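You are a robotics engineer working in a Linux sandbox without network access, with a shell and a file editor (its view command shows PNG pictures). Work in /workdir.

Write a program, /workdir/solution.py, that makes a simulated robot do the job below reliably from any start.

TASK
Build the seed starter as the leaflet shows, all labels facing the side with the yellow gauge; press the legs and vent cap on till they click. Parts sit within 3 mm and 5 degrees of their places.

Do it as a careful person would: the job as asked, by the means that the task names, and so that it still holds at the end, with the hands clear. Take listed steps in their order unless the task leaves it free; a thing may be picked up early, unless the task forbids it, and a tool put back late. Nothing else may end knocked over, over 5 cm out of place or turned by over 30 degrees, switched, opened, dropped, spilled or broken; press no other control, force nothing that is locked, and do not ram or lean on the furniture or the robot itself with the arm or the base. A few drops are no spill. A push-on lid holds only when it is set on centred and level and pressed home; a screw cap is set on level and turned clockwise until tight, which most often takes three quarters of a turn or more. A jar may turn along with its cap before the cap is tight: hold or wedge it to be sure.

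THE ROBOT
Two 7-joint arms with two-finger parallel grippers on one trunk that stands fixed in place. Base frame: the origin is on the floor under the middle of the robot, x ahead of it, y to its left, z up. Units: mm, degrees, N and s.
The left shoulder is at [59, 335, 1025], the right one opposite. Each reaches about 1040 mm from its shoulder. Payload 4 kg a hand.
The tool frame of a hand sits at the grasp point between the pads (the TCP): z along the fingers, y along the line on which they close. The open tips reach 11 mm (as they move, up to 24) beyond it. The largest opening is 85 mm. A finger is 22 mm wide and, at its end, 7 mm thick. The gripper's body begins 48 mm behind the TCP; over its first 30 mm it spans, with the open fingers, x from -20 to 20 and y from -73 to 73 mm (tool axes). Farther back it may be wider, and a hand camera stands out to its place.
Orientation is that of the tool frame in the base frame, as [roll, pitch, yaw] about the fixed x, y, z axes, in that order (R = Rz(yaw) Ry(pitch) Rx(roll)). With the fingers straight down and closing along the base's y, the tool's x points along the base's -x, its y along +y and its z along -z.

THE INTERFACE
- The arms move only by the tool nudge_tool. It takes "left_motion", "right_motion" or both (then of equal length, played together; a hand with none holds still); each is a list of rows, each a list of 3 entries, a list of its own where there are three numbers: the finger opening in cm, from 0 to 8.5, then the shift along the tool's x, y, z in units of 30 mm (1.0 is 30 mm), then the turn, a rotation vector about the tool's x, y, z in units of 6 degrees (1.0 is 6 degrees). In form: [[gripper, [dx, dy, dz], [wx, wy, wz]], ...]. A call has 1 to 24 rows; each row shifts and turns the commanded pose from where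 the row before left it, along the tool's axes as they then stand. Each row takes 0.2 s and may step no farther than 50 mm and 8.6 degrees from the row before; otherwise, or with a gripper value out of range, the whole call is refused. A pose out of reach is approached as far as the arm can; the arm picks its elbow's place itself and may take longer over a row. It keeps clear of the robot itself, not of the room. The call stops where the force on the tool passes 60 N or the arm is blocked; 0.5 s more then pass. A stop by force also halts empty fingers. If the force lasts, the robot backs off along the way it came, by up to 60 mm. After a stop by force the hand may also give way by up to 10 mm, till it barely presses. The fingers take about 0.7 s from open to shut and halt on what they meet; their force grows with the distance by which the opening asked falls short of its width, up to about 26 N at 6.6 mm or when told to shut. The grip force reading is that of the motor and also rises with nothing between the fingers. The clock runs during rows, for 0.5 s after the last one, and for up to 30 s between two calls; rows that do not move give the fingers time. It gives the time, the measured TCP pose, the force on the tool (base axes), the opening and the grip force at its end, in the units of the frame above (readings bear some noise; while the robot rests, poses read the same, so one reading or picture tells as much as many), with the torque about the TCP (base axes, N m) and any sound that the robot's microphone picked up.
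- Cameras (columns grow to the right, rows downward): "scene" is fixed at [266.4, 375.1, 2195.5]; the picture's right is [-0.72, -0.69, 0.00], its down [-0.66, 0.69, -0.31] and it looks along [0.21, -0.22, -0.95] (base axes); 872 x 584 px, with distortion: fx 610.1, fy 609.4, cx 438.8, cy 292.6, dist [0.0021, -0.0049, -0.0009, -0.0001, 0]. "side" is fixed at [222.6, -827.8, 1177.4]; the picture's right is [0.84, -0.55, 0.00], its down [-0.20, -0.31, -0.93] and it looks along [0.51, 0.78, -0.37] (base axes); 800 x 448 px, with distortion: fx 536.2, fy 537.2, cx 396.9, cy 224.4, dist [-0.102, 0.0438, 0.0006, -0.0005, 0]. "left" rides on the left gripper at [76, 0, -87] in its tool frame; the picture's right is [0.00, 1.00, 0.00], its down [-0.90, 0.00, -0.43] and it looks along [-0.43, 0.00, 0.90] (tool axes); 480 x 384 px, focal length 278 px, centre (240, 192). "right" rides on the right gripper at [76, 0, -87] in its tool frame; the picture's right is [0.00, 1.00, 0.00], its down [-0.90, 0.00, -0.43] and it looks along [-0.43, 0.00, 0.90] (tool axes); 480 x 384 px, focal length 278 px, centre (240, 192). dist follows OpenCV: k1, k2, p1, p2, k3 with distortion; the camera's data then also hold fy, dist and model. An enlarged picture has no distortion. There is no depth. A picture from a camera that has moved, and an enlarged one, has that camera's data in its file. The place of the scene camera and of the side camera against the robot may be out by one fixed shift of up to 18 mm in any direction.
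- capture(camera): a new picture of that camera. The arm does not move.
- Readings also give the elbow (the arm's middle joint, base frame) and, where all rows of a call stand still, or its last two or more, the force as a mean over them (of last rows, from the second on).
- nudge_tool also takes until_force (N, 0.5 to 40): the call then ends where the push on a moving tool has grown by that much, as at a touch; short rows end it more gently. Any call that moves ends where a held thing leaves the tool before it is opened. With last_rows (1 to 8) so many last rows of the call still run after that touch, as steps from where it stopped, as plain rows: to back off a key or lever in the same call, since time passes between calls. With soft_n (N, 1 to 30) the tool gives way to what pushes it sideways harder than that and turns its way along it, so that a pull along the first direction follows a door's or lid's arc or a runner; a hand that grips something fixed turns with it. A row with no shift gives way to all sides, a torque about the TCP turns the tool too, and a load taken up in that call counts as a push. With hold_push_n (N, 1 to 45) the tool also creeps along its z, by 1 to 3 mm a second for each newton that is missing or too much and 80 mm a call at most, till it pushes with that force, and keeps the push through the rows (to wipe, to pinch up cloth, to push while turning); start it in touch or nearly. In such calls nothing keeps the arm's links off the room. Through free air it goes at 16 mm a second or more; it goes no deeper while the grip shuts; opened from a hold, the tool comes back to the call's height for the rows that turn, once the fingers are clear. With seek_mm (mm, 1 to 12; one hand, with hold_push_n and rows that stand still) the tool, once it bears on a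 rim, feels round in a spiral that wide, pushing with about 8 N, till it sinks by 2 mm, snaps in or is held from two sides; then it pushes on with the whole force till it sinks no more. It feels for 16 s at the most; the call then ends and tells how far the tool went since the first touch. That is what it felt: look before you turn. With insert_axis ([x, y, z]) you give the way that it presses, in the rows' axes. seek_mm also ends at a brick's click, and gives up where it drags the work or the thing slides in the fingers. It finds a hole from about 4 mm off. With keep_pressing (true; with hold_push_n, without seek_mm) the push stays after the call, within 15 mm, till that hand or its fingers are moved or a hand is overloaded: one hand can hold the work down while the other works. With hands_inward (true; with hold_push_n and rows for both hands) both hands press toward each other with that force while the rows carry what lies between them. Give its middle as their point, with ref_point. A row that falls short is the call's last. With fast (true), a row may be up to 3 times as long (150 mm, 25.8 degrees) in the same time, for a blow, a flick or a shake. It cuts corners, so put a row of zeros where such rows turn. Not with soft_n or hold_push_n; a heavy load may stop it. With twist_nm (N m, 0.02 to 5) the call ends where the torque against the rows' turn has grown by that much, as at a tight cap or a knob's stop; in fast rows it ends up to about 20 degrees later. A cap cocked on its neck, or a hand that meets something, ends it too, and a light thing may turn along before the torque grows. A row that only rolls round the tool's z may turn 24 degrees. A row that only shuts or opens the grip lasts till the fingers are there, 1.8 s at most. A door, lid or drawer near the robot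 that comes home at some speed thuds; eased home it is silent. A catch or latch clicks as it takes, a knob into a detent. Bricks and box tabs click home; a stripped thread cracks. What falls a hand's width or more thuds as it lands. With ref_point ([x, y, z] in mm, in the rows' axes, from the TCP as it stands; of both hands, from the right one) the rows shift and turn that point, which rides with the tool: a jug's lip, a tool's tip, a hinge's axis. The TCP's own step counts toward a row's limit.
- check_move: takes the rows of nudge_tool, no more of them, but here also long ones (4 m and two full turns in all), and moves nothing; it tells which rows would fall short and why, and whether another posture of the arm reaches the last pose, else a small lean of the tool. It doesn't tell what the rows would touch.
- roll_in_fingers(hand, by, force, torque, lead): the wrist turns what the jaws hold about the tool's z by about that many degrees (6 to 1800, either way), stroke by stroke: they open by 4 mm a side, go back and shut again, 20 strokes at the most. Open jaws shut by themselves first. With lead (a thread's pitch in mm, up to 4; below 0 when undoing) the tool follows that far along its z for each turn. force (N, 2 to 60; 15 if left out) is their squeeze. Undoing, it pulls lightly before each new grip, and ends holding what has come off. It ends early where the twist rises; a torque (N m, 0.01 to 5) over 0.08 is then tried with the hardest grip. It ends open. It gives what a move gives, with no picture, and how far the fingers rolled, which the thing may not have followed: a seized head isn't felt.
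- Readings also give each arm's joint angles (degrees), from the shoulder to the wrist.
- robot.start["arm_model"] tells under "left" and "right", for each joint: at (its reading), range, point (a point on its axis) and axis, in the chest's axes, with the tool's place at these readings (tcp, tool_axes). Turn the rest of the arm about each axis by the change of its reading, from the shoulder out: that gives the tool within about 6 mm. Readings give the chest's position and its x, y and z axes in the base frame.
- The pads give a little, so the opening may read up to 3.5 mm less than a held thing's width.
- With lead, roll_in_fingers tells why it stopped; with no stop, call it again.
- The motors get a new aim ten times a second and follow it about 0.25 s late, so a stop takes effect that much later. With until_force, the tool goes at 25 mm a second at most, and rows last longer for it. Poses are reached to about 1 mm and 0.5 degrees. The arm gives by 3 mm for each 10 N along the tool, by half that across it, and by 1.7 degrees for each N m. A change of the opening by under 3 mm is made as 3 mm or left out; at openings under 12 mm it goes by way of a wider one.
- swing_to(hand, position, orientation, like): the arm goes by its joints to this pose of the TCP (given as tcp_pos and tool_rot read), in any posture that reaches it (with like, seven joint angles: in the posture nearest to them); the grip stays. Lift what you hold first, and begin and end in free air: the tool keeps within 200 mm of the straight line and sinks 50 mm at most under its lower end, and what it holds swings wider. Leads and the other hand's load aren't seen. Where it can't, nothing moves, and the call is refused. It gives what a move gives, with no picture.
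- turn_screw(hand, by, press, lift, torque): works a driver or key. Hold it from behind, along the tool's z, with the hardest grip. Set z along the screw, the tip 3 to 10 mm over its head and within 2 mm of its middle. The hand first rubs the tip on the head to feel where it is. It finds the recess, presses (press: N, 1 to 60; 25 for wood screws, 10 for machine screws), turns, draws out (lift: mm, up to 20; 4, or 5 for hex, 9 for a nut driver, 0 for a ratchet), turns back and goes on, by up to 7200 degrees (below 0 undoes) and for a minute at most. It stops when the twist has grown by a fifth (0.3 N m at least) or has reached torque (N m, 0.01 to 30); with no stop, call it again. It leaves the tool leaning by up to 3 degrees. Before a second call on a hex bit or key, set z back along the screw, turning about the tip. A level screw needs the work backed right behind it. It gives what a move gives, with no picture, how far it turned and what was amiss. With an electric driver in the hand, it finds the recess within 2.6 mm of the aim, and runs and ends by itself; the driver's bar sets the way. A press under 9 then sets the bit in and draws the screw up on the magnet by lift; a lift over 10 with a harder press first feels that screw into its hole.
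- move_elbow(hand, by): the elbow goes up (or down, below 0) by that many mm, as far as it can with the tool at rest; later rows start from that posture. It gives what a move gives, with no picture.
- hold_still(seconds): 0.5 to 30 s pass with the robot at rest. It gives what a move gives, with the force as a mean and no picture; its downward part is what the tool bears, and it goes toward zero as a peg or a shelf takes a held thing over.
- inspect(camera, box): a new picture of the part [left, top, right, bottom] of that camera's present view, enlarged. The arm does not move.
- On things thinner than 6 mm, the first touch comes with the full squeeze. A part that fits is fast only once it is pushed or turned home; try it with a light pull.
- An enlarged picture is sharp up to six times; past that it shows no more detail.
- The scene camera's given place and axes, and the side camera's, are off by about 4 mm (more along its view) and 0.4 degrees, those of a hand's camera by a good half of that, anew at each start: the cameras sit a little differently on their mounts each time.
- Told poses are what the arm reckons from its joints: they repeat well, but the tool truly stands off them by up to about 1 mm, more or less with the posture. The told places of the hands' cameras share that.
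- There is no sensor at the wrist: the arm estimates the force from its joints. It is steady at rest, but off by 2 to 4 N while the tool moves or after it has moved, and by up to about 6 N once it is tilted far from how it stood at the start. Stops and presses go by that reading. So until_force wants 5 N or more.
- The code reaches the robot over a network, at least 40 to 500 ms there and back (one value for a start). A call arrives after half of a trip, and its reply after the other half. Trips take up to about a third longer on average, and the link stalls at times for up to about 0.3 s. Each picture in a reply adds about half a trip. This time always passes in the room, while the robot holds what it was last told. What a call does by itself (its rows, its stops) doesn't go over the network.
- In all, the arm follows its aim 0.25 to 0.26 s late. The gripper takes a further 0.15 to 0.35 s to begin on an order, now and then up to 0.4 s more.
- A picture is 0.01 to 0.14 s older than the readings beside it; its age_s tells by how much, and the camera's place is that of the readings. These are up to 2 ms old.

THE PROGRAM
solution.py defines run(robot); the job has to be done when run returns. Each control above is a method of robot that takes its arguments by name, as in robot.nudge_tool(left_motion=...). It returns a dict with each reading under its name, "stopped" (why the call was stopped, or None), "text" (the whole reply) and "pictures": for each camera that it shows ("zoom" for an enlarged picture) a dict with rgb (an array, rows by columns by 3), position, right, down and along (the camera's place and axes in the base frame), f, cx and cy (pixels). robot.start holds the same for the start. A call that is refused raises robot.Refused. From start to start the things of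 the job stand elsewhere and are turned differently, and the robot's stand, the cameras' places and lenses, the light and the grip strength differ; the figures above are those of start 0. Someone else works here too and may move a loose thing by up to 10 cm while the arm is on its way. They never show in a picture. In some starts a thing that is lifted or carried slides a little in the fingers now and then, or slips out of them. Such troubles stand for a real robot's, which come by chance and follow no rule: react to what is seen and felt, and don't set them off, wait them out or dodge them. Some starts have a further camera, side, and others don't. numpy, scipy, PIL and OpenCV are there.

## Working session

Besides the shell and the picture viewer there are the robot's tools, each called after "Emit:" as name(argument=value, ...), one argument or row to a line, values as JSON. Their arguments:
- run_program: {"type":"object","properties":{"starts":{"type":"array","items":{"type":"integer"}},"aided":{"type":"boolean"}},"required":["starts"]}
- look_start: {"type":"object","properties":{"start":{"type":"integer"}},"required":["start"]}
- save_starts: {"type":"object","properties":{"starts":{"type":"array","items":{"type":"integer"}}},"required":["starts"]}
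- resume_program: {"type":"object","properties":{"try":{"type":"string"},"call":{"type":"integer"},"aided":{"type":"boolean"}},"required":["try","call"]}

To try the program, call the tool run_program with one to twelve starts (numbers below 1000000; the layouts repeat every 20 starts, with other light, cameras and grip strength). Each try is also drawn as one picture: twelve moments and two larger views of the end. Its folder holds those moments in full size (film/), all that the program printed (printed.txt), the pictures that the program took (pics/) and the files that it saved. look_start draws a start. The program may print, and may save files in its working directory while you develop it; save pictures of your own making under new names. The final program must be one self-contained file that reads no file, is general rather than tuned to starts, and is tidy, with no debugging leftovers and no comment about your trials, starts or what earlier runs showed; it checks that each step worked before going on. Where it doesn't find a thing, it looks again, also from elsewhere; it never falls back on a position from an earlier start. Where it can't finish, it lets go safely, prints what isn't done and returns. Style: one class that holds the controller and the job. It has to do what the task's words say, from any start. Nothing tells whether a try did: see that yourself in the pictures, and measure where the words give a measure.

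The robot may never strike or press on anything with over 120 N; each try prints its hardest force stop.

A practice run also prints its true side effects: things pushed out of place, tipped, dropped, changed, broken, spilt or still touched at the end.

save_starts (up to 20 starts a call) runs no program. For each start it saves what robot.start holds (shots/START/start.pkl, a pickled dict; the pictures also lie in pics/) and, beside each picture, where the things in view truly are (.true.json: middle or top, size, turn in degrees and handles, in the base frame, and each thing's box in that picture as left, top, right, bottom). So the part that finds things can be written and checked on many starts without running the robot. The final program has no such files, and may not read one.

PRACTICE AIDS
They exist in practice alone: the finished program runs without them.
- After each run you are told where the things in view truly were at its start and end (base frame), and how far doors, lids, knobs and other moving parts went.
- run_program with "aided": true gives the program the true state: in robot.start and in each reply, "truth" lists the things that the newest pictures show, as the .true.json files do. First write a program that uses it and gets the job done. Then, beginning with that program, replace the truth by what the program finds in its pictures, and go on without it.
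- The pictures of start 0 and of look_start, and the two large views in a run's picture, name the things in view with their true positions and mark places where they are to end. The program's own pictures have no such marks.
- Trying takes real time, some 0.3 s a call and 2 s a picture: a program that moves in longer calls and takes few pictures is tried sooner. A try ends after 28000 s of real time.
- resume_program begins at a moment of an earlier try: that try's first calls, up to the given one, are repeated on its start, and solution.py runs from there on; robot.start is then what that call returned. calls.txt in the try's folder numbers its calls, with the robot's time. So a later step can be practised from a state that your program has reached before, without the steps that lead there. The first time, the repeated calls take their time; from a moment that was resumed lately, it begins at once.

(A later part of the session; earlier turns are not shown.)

```bash
cd /workdir && ls && cat src/10_head.py src/20_parts.py
```

```text
data
dev
pics
runs
shots
solution.py
src
start0
"""Builds the seed starter of the leaflet: legs, deck, pots, labels, dome and vent cap.

Lengths are in mm and angles in degrees.  A pose is a 4 x 4 matrix in the robot's base frame.
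Every part has its origin in the middle of its foot, z up and its long side along y, so that all
seats share the orientation of the tray, whose gauge lies towards -x.
"""
from functools import lru_cache
from itertools import product
from types import SimpleNamespace as Record

import cv2
import numpy as np
from scipy.optimize import least_squares
from scipy.spatial.transform import Rotation

# ---------------------------------------------------------------------------------- geometry


def pose_at(position=(0, 0, 0), turn=(0, 0, 0)):
    """Pose from a position and a rotation vector."""
    pose = np.eye(4)
    pose[:3, :3] = Rotation.from_rotvec(np.asarray(turn, float), degrees=True).as_matrix()
    pose[:3, 3] = position
    return pose


def upright(position, yaw=0.0):
    return pose_at(position, (0, 0, yaw))


def lying(middle, yaw, length):
    """Pose of a part that lies with its z axis along `yaw` and its x axis down."""
    return upright(middle, yaw) @ pose_at(turn=(0, 90, 0)) @ pose_at((0, 0, -length / 2))


def tool_pose(position, heading, lean=0.0):
    """Fingers down with the camera towards `heading`; the tips swing that way by `lean`."""
    return upright(position, heading) @ pose_at(turn=(0, -lean, 0)) @ pose_at(turn=(180, 0, 0))


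def shifted(pose, shift):
    moved = pose.copy()
    moved[:3, 3] += shift
    return moved


def raised(pose, height):
    return shifted(pose, (0, 0, height))


def inverse(pose):
    return np.linalg.inv(pose)


def carried(pose, points):
    return np.asarray(points, float) @ pose[:3, :3].T + pose[:3, 3]


def turn_of(pose):
    return Rotation.from_matrix(pose[:3, :3]).as_rotvec(degrees=True)


def azimuth(vector):
    return np.degrees(np.arctan2(vector[..., 1], vector[..., 0]))


def tilt_of(pose):
    return np.degrees(np.arccos(np.clip(pose[2, 2], -1, 1)))


def wrapped(angle):
    return (angle + 180) % 360 - 180


def ring(radius, z, centre=(0, 0)):
    angle = np.linspace(0, 2 * np.pi, 36, endpoint=False)
    return np.c_[centre[0] + radius * np.cos(angle), centre[1] + radius * np.sin(angle),
                 np.full(36, float(z))]


def oblong(half_x, half_y, z, corner=0.1, centre=(0, 0)):
    angle = np.radians(np.add.outer([0, 90, 180, 270], [0, 30, 60, 90]))
    x = np.c_[[1, -1, -1, 1]] * (half_x - corner) + corner * np.cos(angle)
    y = np.c_[[1, 1, -1, -1]] * (half_y - corner) + corner * np.sin(angle)
    return np.c_[centre[0] + x.ravel(), centre[1] + y.ravel(), np.full(16, float(z))]


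def box(half_x, half_y, bottom, top, centre=(0, 0)):
    return [centre[0] - half_x, centre[1] - half_y, bottom,
            centre[0] + half_x, centre[1] + half_y, top]


def walls(half_x, half_y, thickness, bottom, top):
    half = thickness / 2
    return ([box(half, half_y, bottom, top, (side * (half_x - half), 0)) for side in (-1, 1)]
            + [box(half_x, half, bottom, top, (0, side * (half_y - half))) for side in (-1, 1)])


def skin(boxes, spacing):
    """Points on the faces of boxes."""
    points = []
    for low, high in np.reshape(boxes, (-1, 2, 3)):
        counts = np.ceil((high - low) / spacing).astype(int) + 1
        grid = np.stack(np.meshgrid(*map(np.linspace, low, high, counts)), -1).reshape(-1, 3)
        points.append(grid[((grid == low) | (grid == high)).any(1)])
    return np.vstack(points)


# ----------------------------------------------------------------------------------- the kit

# Weights on the logarithms of red, green and blue that rise by 1 or more on entering a thing.
BLUISH = (-5, -5, 10)
WHITISH = (-3.5, -3.5, 10)
GREENISH = (-5, 5, 0)
REDDISH = (5, -5, 0)
YELLOWISH = (0, 5, -5)
WOODEN = (4, 0, -4)
GLASSY = (-20, 0, 20)
SLATY = (0, -7, 7)
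LIGHT = (1.5, 1.5, 1.5)
DARK = (-1.5, -1.5, -1.5)

PEG_PLACES = list(product((50, -50), (-102, 102)))
POT_PLACES = list(product((36, -36), (60, 0, -60)))     # the back row, then the front row
LABEL_ORDER = ("red label", "yellow label", "blue label")
RACK_PLACES = (-95, -57, -19, 19, 57, 95)
TRAY_FLOOR, DECK_LEVEL, DECK_PLATE, RACK_FLOOR = 3.0, 43.0, 5.0, 6.0
SLOT_FLOOR, CHIMNEY_TOP = 25.0, 109.0
# How far above its seat a part may first touch what takes it.
ENTRY = {"leg": 9, "deck": 10, "pot": 46, "dome": 62, "cap": 13, **dict.fromkeys(LABEL_ORDER, 36)}


def edge(rings, tints, within=(), beyond=(), facing=0):
    """A convex piece whose outline shows, inside and outside those of its sister pieces."""
    return Record(points=np.vstack(rings), tints=np.array(tints, np.float32).T,
                  within=within, beyond=beyond, facing=facing)


def shape(edges, boxes, turns=2):
    """`turns` is the order of the symmetry about z, 0 for a round part."""
    boxes = np.array(boxes, float)
    return Record(edges=edges, boxes=boxes, turns=turns,
                  points=np.vstack([piece.points for piece in edges]),
                  height=boxes[:, 5].max())


def deck_edges():
    edges = [edge([oblong(79.5, 120.5, 0), oblong(79.5, 120.5, 13)], [BLUISH, SLATY])]
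    through = -np.array([BLUISH, SLATY])
    for place in POT_PLACES:
        first = len(edges)
        edges += [edge([oblong(24, 24, 0, centre=place)], through, within=[first + 1]),
                  edge([oblong(24, 24, DECK_PLATE, centre=place)], through, within=[first])]
    return edges


def peg_edge(place):
    return edge([ring(4, 3, place), ring(4, 10, place), ring(2.85, 12, place)], [REDDISH])


def label_shape(tints):
    plate = [oblong(1.1, half, z) for half, z in ((6, 0), (9, 3), (9, 77), (6, 80))]
    return shape([edge(plate, tints)], [box(1.1, 9, 0, 80)])


SHAPES = {
    "tray": shape(
        [edge([oblong(97.2, 137.2, 28.5, 8), oblong(90, 130, 0, 8)], [GREENISH])]
        + [peg_edge(place) for place in PEG_PLACES],
        walls(97.2, 137.2, 4, 0, 29) + [box(93, 133, 0, TRAY_FLOOR), box(5, 22, 0, 29, (-100, 0))]
        + [box(4, 4, 0, 12, place) for place in PEG_PLACES]
        + [box(halves[0], halves[1], 0, 12, (x * centre[0], y * centre[1]))
           for x, y in product((-1, 1), repeat=2)
           for halves, centre in (((8, 26), (102, 124)), ((26, 8), (84, 142)))]),
    "peg": shape([peg_edge((0, 0))], [box(4, 4, 0, 12)], 0),
    "leg": shape(
        [edge([ring(8, 0), ring(8, 40)], [WHITISH, REDDISH], beyond=[1]),
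         edge([ring(4, 40), ring(4, 46.8), ring(2.25, 50)], [WHITISH, REDDISH], beyond=[0]),
         edge([ring(2.25, 50)], 2 * np.array([LIGHT, DARK]), within=[0], facing=1),
         edge([ring(4, 40), ring(4, 46.8)], 2 * np.array([LIGHT, DARK]), within=[0], facing=1)],
        [box(8, 8, 0, 40), box(4, 4, 40, 50)], 0),
    "deck": shape(
        deck_edges(),
        walls(79.5, 120.5, 2.5, 0, 13) + [box(12, 120, 0, DECK_PLATE)]
        + [box(9, 120, 0, DECK_PLATE, (x, 0)) for x in (-69, 69)]
        + [box(79, half, 0, DECK_PLATE, (0, side * y))
           for side in (-1, 1) for half, y in ((6, 30), (18, 102))]),
    "pot": shape(
        [edge([oblong(19.2, 19.2, 0, 3.5), oblong(25, 25, 61, 3.5)], [REDDISH]),
         edge([oblong(23.7, 23.7, 61, 2.3)], [(-3, 0, 0)], facing=1),
         edge([oblong(1.6, 9.5, 56)], [DARK], facing=1)],
        [box(22, 22, 0, 30), box(25, 25, 30, 61)]),
    "red label": label_shape([REDDISH]),
    "yellow label": label_shape([YELLOWISH]),
    "blue label": label_shape([BLUISH]),
    "dome": shape(
        [edge([oblong(75, 116, 0), oblong(60, 102, 85)], [GLASSY], beyond=[1]),
         edge([ring(15, 85), ring(15, 107.8), ring(13.8, CHIMNEY_TOP)], [(20, -20, 0), LIGHT]),
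         edge([ring(11, CHIMNEY_TOP)], [DARK], facing=1)],
        [box(75, 116, 0, 30), box(70, 111, 30, 60), box(64, 106, 60, 85),
         box(15, 15, 85, CHIMNEY_TOP)]),
    "cap": shape(
        [edge([ring(19, 0), ring(19, 14), ring(17, 16)], [GREENISH])], [box(19, 19, 0, 16)], 0),
    "rack": shape(
        [edge([oblong(20, 116, 0), oblong(20, 116, 30)], [WOODEN])], [box(20, 116, 0, 30)]),
    "block": shape(
        [edge([oblong(17.5, 80, 0), oblong(17.5, 80, 14)], [WOODEN])], [box(17.5, 80, 0, 14)]),
}


def middle_of(thing):
    return carried(thing.pose, (0, 0, SHAPES[thing.kind].height / 2))


def sight(count, colour, heights, plan, holes=(), period=180, least=0.55, sure=0.5):
    """How a loose thing shows from above: `colour` tests tints relative to the table's."""
    return Record(count=count, colour=colour, heights=heights, plan=plan, holes=holes,
                  period=period, least=least, sure=sure)


def is_green(red, blue, light):
    return red < -0.25


def is_wood(red, blue, light):
    return (blue < -0.15) & (red > 0.07) & (light > -0.85)


def is_glassy(red, blue, light):
    return (blue - red > 0.06) & (red < -0.015) & (red > -0.2) & (light > -0.5)


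SIGHTS = {
    "tray": sight(1, is_green, (0, 28), [oblong(93, 133, 0)]),
    "deck": sight(1, lambda red, blue, light: (blue > 0.1) & (light < -0.6) & (red > -0.25),
                  (16,), [oblong(79, 120, 0)], [oblong(23, 23, 0, centre=at) for at in POT_PLACES]),
    "dome": sight(1, is_glassy, (85,), [oblong(63, 105, 0)], least=0.35, sure=0.15),
    "rack": sight(1, is_wood, (0, 30), [oblong(20, 116, 0)], least=0.4, sure=0.3),
    "block": sight(1, is_wood, (0, 14), [oblong(18, 80, 0)], least=0.4, sure=0.4),
    "pot": sight(6, lambda red, blue, light: (red > 0.12) & (light < -0.55),
                 (0, 30, 61), [oblong(21, 21, 0)], period=90),
    "cap": sight(1, is_green, (0, 16), [ring(18, 0)], period=1, sure=0.6),
    "leg": sight(4, lambda red, blue, light: (blue > 0.05) & (abs(red) < 0.15) & (light > -0.6),
                 (8,), [oblong(8, 20, 0, centre=(0, -5)), oblong(4, 5, 0, centre=(0, 20))],
                 period=360, least=0.4, sure=0.66),
}

# --------------------------------------------------------------------------------- the robot

HANDS = {"left": 1, "right": -1}
UPPER_ARM, FOREARM, HAND_LENGTH = 420.8, 314.4, 309.6
CAMERA_MOUNT = pose_at((75.85, 0, -87.2), (0, -25.47, 0)) @ pose_at(turn=(0, 0, 90))
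LONGEST_SPAN = 728.0
TABLE_GUESS = 740.0


def other_hand(hand):
    return "left" if hand == "right" else "right"


def tip_reach(opening):
    """How far the finger tips stand out past the tool point."""
    return np.sqrt(57.15 ** 2 - (opening / 2 - 4.9) ** 2) - 32.3


def finger_boxes(opening):
    gap, tip = opening / 2, tip_reach(opening)
    return np.array([box(half_x, wide / 2, tip - back, tip - front, (0, side * (gap + wide / 2)))
                     for side in (-1, 1)
                     for half_x, wide, front, back in ((11, 7, 0, 7), (11, 13, 7, 37),
                                                       (18, 21, 35, 50), (18, 37, 41, 58))])


def body_boxes(opening):
    tip = tip_reach(opening)
    return np.array([box(20, 56 + opening / 4, tip - 72, tip - 56),
                     box(20, 64 + opening / 7, -102, tip - 72), box(40, 40, -230, -85),
                     box(10, 18, -130, -78, (-48, 0)), box(31, 16, -130, -80, (69, 0)),
                     box(22, 46, -175, -125, (60, 0))])


@lru_cache(maxsize=None)
def hand_points(opening):
    """Points on the fingers and on the rest of the hand."""
    fingers = finger_boxes(opening)
    slim = fingers[:, 3] < 15
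    return skin(fingers[slim], 3.5), skin(np.vstack([fingers[~slim], body_boxes(opening)]), 12)


def grasp(point, heading, lean, width, cost=0.0):
    """Pads whose lowest corners are level with a point and that cover the line above it."""
    side = np.sign(lean) or 1
    back = side * 11 * max(1 - abs(lean) / 45, 0)
    corner = carried(upright(point, heading), (-back, 0, 0))
    tool = tool_pose(corner, heading, lean) @ pose_at((side * 11, 0, -tip_reach(width)))
    return Record(tool=tool, width=width, lean=lean,
                  cost=cost + (lean / (40 if lean > 0 else 20)) ** 2)
```

```bash
cd /workdir && cat src/30_class.py src/40_vision.py
```

```text
class Unfinished(Exception):
    """A step that could not be done."""


class SeedStarterBuilder:
    """The controller of both arms and the job that they do."""

    def __init__(self, robot):
        self.robot = robot
        self.readings = robot.start
        self.sounds = ""
        self.table = TABLE_GUESS
        self.camera_error = {camera: np.eye(4) for camera in ("scene", *HANDS)}
        self.shoulder = {hand: np.add(robot.start["chest position"],
                                      robot.start["arm_model"][hand]["point"][0]) * (1, 1, 0)
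                         + (0, 0, robot.start["chest position"][2]) for hand in HANDS}
        self.bias = {hand: np.zeros(3) for hand in HANDS}
        self.lens = {hand: self.unpack(robot.start["pictures"][hand], hand) for hand in HANDS}
        self.aim = {hand: self.tool(hand) for hand in HANDS}
        self.grip = dict.fromkeys(HANDS, 85.0)
        self.load = dict.fromkeys(HANDS)
        self.parked = dict.fromkeys(HANDS, False)
        self.tray = None
        self.things = []

    # ------------------------------------------------------------------------------- the arms

    def command(self, control, **arguments):
        self.readings = getattr(self.robot, control)(**arguments)
        self.sounds += str(self.readings.get("heard", ""))
        return not self.readings["stopped"]

    def tool(self, hand):
        """The measured pose of a hand."""
        pose = pose_at(self.readings[hand + "_tcp_pos"] + self.bias[hand])
        pose[:3, :3] = Rotation.from_euler("xyz", self.readings[hand + "_tool_rot"],
                                           degrees=True).as_matrix()
        return pose

    def opening(self, hand):
        return float(np.clip(self.readings[hand + "_grip_width"], 0, 85))

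    def force(self, hand):
        return np.array(self.readings[hand + "_ft_force"], float)

    def follow(self, hand, poses, **options):
        """Sends a hand through poses, one a row; False if it was stopped."""
        for first in range(0, len(poses), 24):
            rows = []
            for pose in poses[first:first + 24]:
                step = inverse(self.aim[hand]) @ pose
                rows.append([self.grip[hand] / 10, (step[:3, 3] / 30).tolist(),
                             (turn_of(step) / 6).tolist()])
                self.aim[hand] = pose
            self.parked[hand] = False
            if not self.command("nudge_tool", **{hand + "_motion": rows}, **options):
                self.aim[hand] = self.tool(hand)
                return False
        return True

    def set_grip(self, hand, opening):
        self.grip[hand] = min(opening, 85.0)
        self.follow(hand, [self.aim[hand]])

    def wrist(self, hand, tool):
        """From the shoulder to the wrist."""
        return tool[..., :3, 3] - HAND_LENGTH * tool[..., :3, 2] - self.shoulder[hand]

    def heading(self, hand, tool):
        """The camera's side, counted on from the arm's own direction as the wrist turns it."""
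        arm = azimuth(self.wrist(hand, tool))
        return arm + wrapped(azimuth(tool[..., :3, 1]) + 90 - arm)

    def within_reach(self, hand, tool):
        """The pose, drawn level towards the shoulder as far as the arm needs."""
        wrist = self.wrist(hand, tool)
        level = np.hypot(*wrist[:2])
        most = np.sqrt(max(LONGEST_SPAN ** 2 - wrist[2] ** 2, 1))
        return shifted(tool, np.r_[wrist[:2], 0] * min(most / level - 1, 0))

    def way(self, hand, start, end, pace=42.0):
        """Poses from start to end, easing in and out and turning the way the wrist allows."""
        headings = [self.heading(hand, pose) for pose in (start, end)]
        first, last = (upright((0, 0, 0), -heading) @ pose
                       for heading, pose in zip(headings, (start, end)))
        swing = turn_of(inverse(first) @ last)
        turn = abs(headings[1] - headings[0]) + np.linalg.norm(swing)
        length = np.linalg.norm(end[:3, 3] - start[:3, 3])
        if length < 0.01 and turn < 0.01:
            return []
        count = int(np.ceil(1.5 * max((length + 1.5 * turn) / pace, turn / 8)))
        poses = []
        for share in np.arange(1, count + 1) / count:
            share = share * share * (3 - 2 * share)
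            pose = (upright((0, 0, 0), headings[0] + share * (headings[1] - headings[0]))
                    @ first @ pose_at(turn=share * swing))
            pose[:3, 3] = start[:3, 3] + share * (end[:3, 3] - start[:3, 3])
            poses.append(self.within_reach(hand, pose))
        return poses

    def glide(self, hand, *stations, pace=42.0):
        """Moves through free air by straight stretches and makes up for what the arm lags."""
        poses, last = [], self.aim[hand]
        for station in stations:
            station = self.within_reach(hand, station)
            poses += self.way(hand, last, station, pace)
            last = station
        if not self.follow(hand, poses):
            return False
        for _ in range(2):
            miss = inverse(self.tool(hand)) @ last
            if np.linalg.norm(miss[:3, 3]) < 1.5 and np.linalg.norm(turn_of(miss)) < 0.8:
                return True
            self.aim[hand] = self.tool(hand)
            self.follow(hand, self.way(hand, self.aim[hand], last, pace))
        return np.linalg.norm(self.tool(hand)[:3, 3] - last[:3, 3]) < 4

    def lowest(self, hand, tool):
        """The height of the lowest point of a hand and its load."""
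        points = [skin(np.vstack([finger_boxes(self.grip[hand]), body_boxes(85)]), 500)]
        if self.load[hand]:
            load = self.load[hand]
            points.append(carried(load.hold, SHAPES[load.thing.kind].points))
        return carried(tool, np.vstack(points))[:, 2].min()

    def aloft(self, hand, tool):
        """The pose, raised till the hand and its load clear all that stands on the table."""
        tops = [carried(thing.pose, SHAPES[thing.kind].points)[:, 2].max()
                for thing in self.standing()]
        clear = max([self.table + CHIMNEY_TOP, *tops]) + 22
        return raised(tool, max(clear - self.lowest(hand, tool), 0))

    def travel(self, hand, goal):
        """Goes up, over and down, passing in front of the leaflet behind the tray."""
        ends = [self.aloft(hand, self.aim[hand]), self.aloft(hand, goal)]
        level = max(ends[0][2, 3], ends[1][2, 3])
        detour = []
        if self.tray and abs(ends[0][1, 3] - ends[1][1, 3]) > 120:
            back = self.tray.pose[0, 3] + 80
            detour = [shifted(end, (back - end[0, 3], 0, 0)) for end in ends if end[0, 3] > back]
        if np.linalg.norm(turn_of(inverse(ends[0]) @ ends[1])) > 20 and not self.parked[hand]:
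            ends, detour = ([raised(each, level - each[2, 3]) for each in poses]
                            for poses in (ends, detour))
        return self.glide(hand, ends[0], *detour, ends[1], goal)

    def feel_down(self, hand, goal, step=1.5, push=6.0):
        """Goes on to a goal in short steps till something is touched; returns the way left."""
        start = self.tool(hand)
        self.aim[hand] = shifted(self.aim[hand], start[:3, 3] - self.aim[hand][:3, 3])
        shift = goal[:3, 3] - start[:3, 3]
        count = max(int(np.ceil(np.linalg.norm(shift) / step)), 1)
        self.follow(hand, [shifted(self.aim[hand], shift * (k + 1) / count)
                           for k in range(count)], until_force=push)
        return (goal[:3, 3] - self.tool(hand)[:3, 3]) @ shift / np.linalg.norm(shift)

    def park(self, hand):
        """Takes an arm aside, out of the other's way and the scene camera's view."""
        if self.parked[hand]:
            return
        side = HANDS[hand]
        self.glide(hand, raised(self.aloft(hand, self.aim[hand]), 50))
        goal = tool_pose(self.shoulder[hand] + (90, side * 330, 25), side * 60)
        angles = Rotation.from_matrix(goal[:3, :3]).as_euler("xyz", degrees=True)
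        try:
            self.command("swing_to", hand=hand, position=goal[:3, 3].tolist(),
                         orientation=angles.tolist(), like=[-75, 10, 0, 100, 0, 70, 0])
            self.aim[hand] = self.tool(hand)
        except self.robot.Refused:
            self.glide(hand, goal)
        self.parked[hand] = True

    def give_way(self, hand):
        """Parks the other arm."""
        self.park(other_hand(hand))

    # ------------------------------------------------------------------------------- pictures

    def unpack(self, shot, camera):
        """A picture with its camera's pose as corrected by the calibration."""
        told = np.eye(4)
        told[:3] = np.c_[shot["right"], shot["down"], shot["along"], shot["position"]]
        picture = Record(rgb=cv2.GaussianBlur(np.asarray(shot["rgb"], np.float32), (0, 0), 0.6),
                         focal=np.array([shot["f"], shot.get("fy", shot["f"])]),
                         centre=np.array([shot["cx"], shot["cy"]]) - 0.5,
                         camera=camera, told=told, tool=None, screens=[])
        if camera in HANDS:
            picture.tool = told @ inverse(CAMERA_MOUNT)
            picture.pose = told @ self.camera_error[camera]
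            self.bias[camera] = self.bias[camera] + 0.5 * (picture.tool - self.tool(camera))[:3, 3]
            picture.screens = [(picture.tool, finger_boxes(self.opening(camera))),
                               (picture.tool, body_boxes(self.opening(camera))[:2])]
        else:
            picture.pose = self.camera_error[camera] @ told
        return picture

    def capture(self, camera):
        return self.unpack(self.robot.capture(camera=camera)["pictures"][camera], camera)

    def enlarge(self, camera, low, high):
        reply = self.robot.inspect(camera=camera, box=[int(round(v)) for v in (*low, *high)])
        return self.unpack(reply["pictures"]["zoom"], camera)

    def close_up(self, hand, points, margin=6.0):
        """The hand camera's picture, enlarged to the part that shows the points."""
        view = self.view_from(hand, self.tool(hand))
        pixels, depth = self.project(view, points)
        size = np.array(view.rgb.shape[1::-1])
        pad = margin * view.focal[0] / np.median(depth)
        low, high = np.clip([pixels.min(0) - pad, pixels.max(0) + pad], 0, size)
        half = size / 2 * np.clip(((high - low) / size).max(), 1 / 6, 1)
        if half[0] > 0.45 * size[0]:
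            return self.capture(hand)
        middle = np.clip((low + high) / 2, half, size - half)
        return self.enlarge(hand, middle - half, middle + half)

    def view_from(self, hand, tool):
        """The geometry of the picture that a hand would take at a pose."""
        view = Record(**vars(self.lens[hand]))
        view.tool, view.pose = tool, tool @ CAMERA_MOUNT @ self.camera_error[hand]
        view.screens = [(tool, finger_boxes(self.opening(hand))),
                        (tool, body_boxes(self.opening(hand))[:2])]
        return view

    @staticmethod
    def project(picture, points):
        seen = (points - picture.pose[:3, 3]) @ picture.pose[:3, :3]
        depth = np.maximum(seen[..., 2], 1.0)
        return seen[..., :2] / depth[..., None] * picture.focal + picture.centre, depth

    @staticmethod
    def sample(picture, pixels):
        pixels = pixels.astype(np.float32)
        return cv2.remap(picture.rgb, pixels[..., 0], pixels[..., 1], cv2.INTER_LINEAR,
                         borderMode=cv2.BORDER_REPLICATE)

    def in_sight(self, picture, points, screens=()):
        """Which points lie in the picture and behind none of the screens' boxes."""
        pixels, _ = self.project(picture, points)
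        seen = ((pixels > 3) & (pixels < np.array(picture.rgb.shape[1::-1]) - 4)).all(-1)
        for pose, boxes in list(screens) + picture.screens:
            local = inverse(pose)
            eye = carried(local, picture.pose[:3, 3])
            ray = (carried(local, points) - eye)[:, None] + 1e-9
            ends = [(boxes[:, :3] - 0.8 - eye) / ray, (boxes[:, 3:] + 0.8 - eye) / ray]
            enter, leave = np.minimum(*ends).max(-1), np.maximum(*ends).min(-1)
            seen &= ~((enter < leave) & (enter < 1) & (leave > 0)).any(1)
        return seen

    # -------------------------------------------------------------- fitting models to edges

    def outline(self, picture, kind, pose, screens=()):
        """Visible points of a thing's outlines (own frame), their normals and their pieces."""
        edges = SHAPES[kind].edges
        pixels = [self.project(picture, carried(pose, piece.points))[0] for piece in edges]
        corners = [cv2.convexHull(each.astype(np.float32), returnPoints=False)[:, 0]
                   for each in pixels]
        eye = carried(inverse(pose), picture.pose[:3, 3])
        sides = []
        for each, index in zip(pixels, corners):
            run = each[np.roll(index, -1)] - each[index]
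            length = np.linalg.norm(run, axis=1) + 1e-9
            sides.append((each[index], np.c_[run[:, 1], -run[:, 0]] / length[:, None], length))
        points, normals, pieces = [np.zeros((0, 3))], [np.zeros((0, 2))], [np.zeros(0, int)]
        for number, (piece, index) in enumerate(zip(edges, corners)):
            aloft = eye - piece.points[-1]
            if piece.facing and aloft[2] < 0.5 * np.linalg.norm(aloft):
                continue
            _, normal, length = sides[number]
            way = np.r_[0, np.cumsum(length)]
            stops = np.arange(1.0, way[-1], np.clip(way[-1] / 160, 2, 12))
            side = np.searchsorted(way, stops) - 1
            share = ((stops - way[side]) / length[side])[:, None]
            point = ((1 - share) * piece.points[index][side]
                     + share * piece.points[np.roll(index, -1)][side])
            pixel = self.project(picture, carried(pose, point))[0]
            keep = np.ones(len(point), bool)
            for other in (*piece.within, *piece.beyond):
                start, outward, _ = sides[other]
                inside = (((pixel[:, None] - start) * outward).sum(-1) < 0).all(1)
                keep &= inside == (other in piece.within)
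            points.append(point[keep])
            normals.append(normal[side][keep])
            pieces.append(np.full(keep.sum(), number))
        points, normals, pieces = np.vstack(points), np.vstack(normals), np.concatenate(pieces)
        seen = self.in_sight(picture, carried(pose, points), screens)
        return points[seen], normals[seen], pieces[seen]

    def profiles(self, picture, kind, pose, pivot, screens, reach):
        """Colours and edge strengths across the outline, and how it moves with the pose."""
        points, normals, pieces = self.outline(picture, kind, pose, screens)
        if len(points) < 4:
            return None
        world = carried(pose, points)
        pixels, depth = self.project(picture, world)
        scale = picture.focal[0] / np.median(depth)
        half = int(np.ceil(reach * scale)) + 7
        across = np.arange(-half, half + 1.0)
        line = pixels[:, None] + normals[:, None] * across[:, None]
        along = np.c_[-normals[:, 1], normals[:, 0]][:, None]
        colours = np.mean([self.sample(picture, line + along * k) for k in (-2, -1, 0, 1, 2)], 0)
        logs = np.log(colours + 8)
        drop = np.zeros_like(logs)
        drop[:, 2:-2] = (logs[:, :-4] + logs[:, 1:-3] - logs[:, 3:-1] - logs[:, 4:]) / 2
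        strength = np.zeros(drop.shape[:2])
        for number in np.unique(pieces):
            tints = SHAPES[kind].edges[number].tints
            strength[pieces == number] = (drop[pieces == number] @ tints).max(-1)
        local = carried(inverse(pivot), world)
        slopes = np.stack([
            ((self.project(picture, carried(pivot @ pose_at(step[:3], step[3:]), local))[0]
              - pixels) * normals).sum(1) for step in np.eye(6) * 0.01], 1) / 0.01
        return Record(colours=colours, strength=np.maximum(strength, 0), slopes=slopes,
                      half=half, scale=scale, pieces=pieces)

    @staticmethod
    def edge_places(cut, window):
        """Offsets of the edges next to the outline, where inner and outer colour mix evenly."""
        across = np.arange(-cut.half, cut.half + 1)
        rows = np.arange(len(cut.strength))
        nearness = np.exp(-0.5 * (across / window) ** 2) * (abs(across) <= cut.half - 4)
        peak = (np.sqrt(cut.strength) * nearness).argmax(1)
        peak = np.clip(peak, 4, 2 * cut.half - 4)
        patch = cut.colours[rows[:, None], peak[:, None] + np.arange(-3, 4)]
        change = patch[:, 0] - patch[:, -1]
        steps = np.maximum((-np.diff(patch, axis=1) * change[:, None]).sum(-1), 0) ** 2 + 1e-6
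        offsets = across[peak] + steps @ np.arange(-2.5, 3) / steps.sum(1)
        return offsets, np.clip(cut.strength[rows, peak], 0, 1)

    def fit(self, pictures, kind, guess, spread, pivot=None, screens=()):
        """The pose of a thing from its outlines, with the share of them that really show.

        `spread` tells how far the guess may be out: three shifts and three turns about the
        axes of `pivot`, which are by default the base's, through the thing's middle.
        """
        spread = np.array(spread, float)
        if pivot is None:
            pivot = upright(carried(guess, (0, 0, SHAPES[kind].height / 2)))
        hold = inverse(pivot) @ guess
        size = np.linalg.norm(carried(hold, SHAPES[kind].points), axis=1).max()
        reach = 2 * np.hypot(spread[:3].max(), size * np.radians(spread[3:].max()))
        draws = np.random.default_rng(0).normal(size=(1500, 6))
        change, score = np.zeros(6), 0.0
        for stage, share in enumerate((1, 0.5, 0.2, 0.1, 0.05, 0, 0, 0)):
            here = pivot @ pose_at(change[:3], change[3:])
            cuts = [self.profiles(picture, kind, here @ hold, here, screens,
                                  max(reach * share, 1.5)) for picture in pictures]
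            cuts = [cut for cut in cuts if cut]
            if not cuts:
                return guess, 0.0
            if stage < 3:
                trials = np.vstack([np.zeros(6), draws * spread * share])
                merit = sum(self.support(cut, trials, reach * share / 12) for cut in cuts)
                merit = merit / len(cuts) - 0.008 * (((change + trials) / spread) ** 2).sum(1)
                change = change + trials[merit.argmax()]
                continue
            found = [self.edge_places(cut, max(reach * share, 0.5) * cut.scale + 1.5)
                     for cut in cuts]
            offsets, weights = (np.concatenate(each) for each in zip(*found))
            slopes = np.vstack([cut.slopes for cut in cuts])
            noise = np.concatenate([np.full(len(cut.slopes), 0.4 + 0.08 * cut.scale)
                                    for cut in cuts])
            step = np.zeros(6)
            for slack in (4, 2, 1, 1):
                miss = (offsets - slopes @ step) / noise
                trust = 0.25 * weights ** 2 / (1 + (miss / slack) ** 2) / noise ** 2
                step = np.linalg.solve(slopes.T * trust @ slopes + np.diag(spread ** -2.0),
                                       slopes.T * trust @ offsets - change / spread ** 2)
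            change = change + step
            score = ((weights > 0.3) & (abs(miss) < 2.5)).sum() / max(len(miss), 25)
        return pivot @ pose_at(change[:3], change[3:]) @ hold, float(score)

    @staticmethod
    def support(cut, trials, blur):
        """Mean edge strength under the outline for each trial change of the pose."""
        width = 2 * int(blur * cut.scale) + 1
        strength = cv2.dilate(np.tanh(cut.strength).astype(np.float32), np.ones((1, width)))
        strength = cv2.blur(strength, (width, 1))
        index = np.clip(np.rint(cut.slopes @ trials.T).astype(int) + cut.half, 0, 2 * cut.half)
        return np.take_along_axis(strength, index, 1).mean(0)

    # --------------------------------------------------------------------- finding loose things

    def top_view(self, pictures, area, height):
        """The pictures laid out on a level plane, at 2 mm a cell; NaN where none shows it."""
        grid = np.stack(np.meshgrid(np.arange(area[0], area[2], 2.0),
                                    np.arange(area[1], area[3], 2.0), [height]), -1)[:, :, 0]
        colours = np.full(grid.shape, np.nan, np.float32)
        for picture in pictures:
            pixels, depth = self.project(picture, grid)
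            seen = ((pixels > 1) & (pixels < np.array(picture.rgb.shape[1::-1]) - 2)).all(-1)
            blur = picture.focal[0] / np.median(depth) * 0.8
            smooth = Record(rgb=cv2.GaussianBlur(picture.rgb, (0, 0), blur))
            colours[seen] = self.sample(smooth, pixels)[seen]
        return np.log(colours + 8)

    @staticmethod
    def table_colour(logs):
        """The commonest light colour of a top view."""
        logs = logs[np.isfinite(logs[..., 0])]
        light = logs.mean(1)
        return np.median(logs[light > np.percentile(light, 70) - 0.25], axis=0)

    def spot(self, pictures, area, kinds):
        """Likely poses of things of these kinds in an area of the table, best first."""
        views = {height: self.top_view(pictures, area, self.table + height)
                 for height in {0}.union(*(SIGHTS[kind].heights for kind in kinds))}
        if np.isfinite(views[0]).sum() < 3000:
            return {kind: [] for kind in kinds}
        table = self.table_colour(views[0])
        spots = {}
        for kind in kinds:
            mask = np.ones(views[0].shape[:2], np.float32)
            for height in SIGHTS[kind].heights:
                red, green, blue = np.moveaxis(views[height] - table, -1, 0)
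                mask *= SIGHTS[kind].colour(red - green, blue - (red + green) / 2,
                                            (red + green + blue) / 3)
            spots[kind] = [(area[0] + 2 * column, area[1] + 2 * row, yaw)
                           for row, column, yaw in self.matches(mask, SIGHTS[kind])]
        return spots

    @staticmethod
    def matches(mask, look):
        """Cells and yaws at which a thing's plan fills the mask and its surroundings do not."""
        radius = max(np.linalg.norm(plan, axis=1).max() for plan in look.plan)
        half = int(radius / 2) + 6
        yaws = np.arange(0, look.period, 6 if radius > 60 else 15)
        best, best_yaw = np.full(mask.shape, -1, np.float32), np.zeros(mask.shape)
        for yaw in yaws:
            stencil = np.zeros((2 * half + 1, 2 * half + 1), np.float32)
            for plans, value in ((look.plan, 1), (look.holes, 0)):
                for plan in plans:
                    corners = (carried(upright((0, 0, 0), yaw), plan)[:, :2] / 2 + half) * 16
                    cv2.fillConvexPoly(stencil, corners.astype(np.int32), value, shift=4)
            around = (cv2.dilate(stencil, np.ones((9, 9))) - cv2.dilate(stencil, np.ones((3, 3))))
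            match = cv2.filter2D(mask, -1, stencil / stencil.sum() - 0.8 * around / around.sum(),
                                 borderType=cv2.BORDER_CONSTANT)
            best_yaw[match > best] = yaw
            best = np.maximum(best, match)
        found = []
        while best.max() > look.least and len(found) < look.count + 3:
            row, column = np.unravel_index(best.argmax(), best.shape)
            found.append((row, column, best_yaw[row, column]))
            cv2.circle(best, (int(column), int(row)), int(radius * 0.35), -1, -1)
        return found
```

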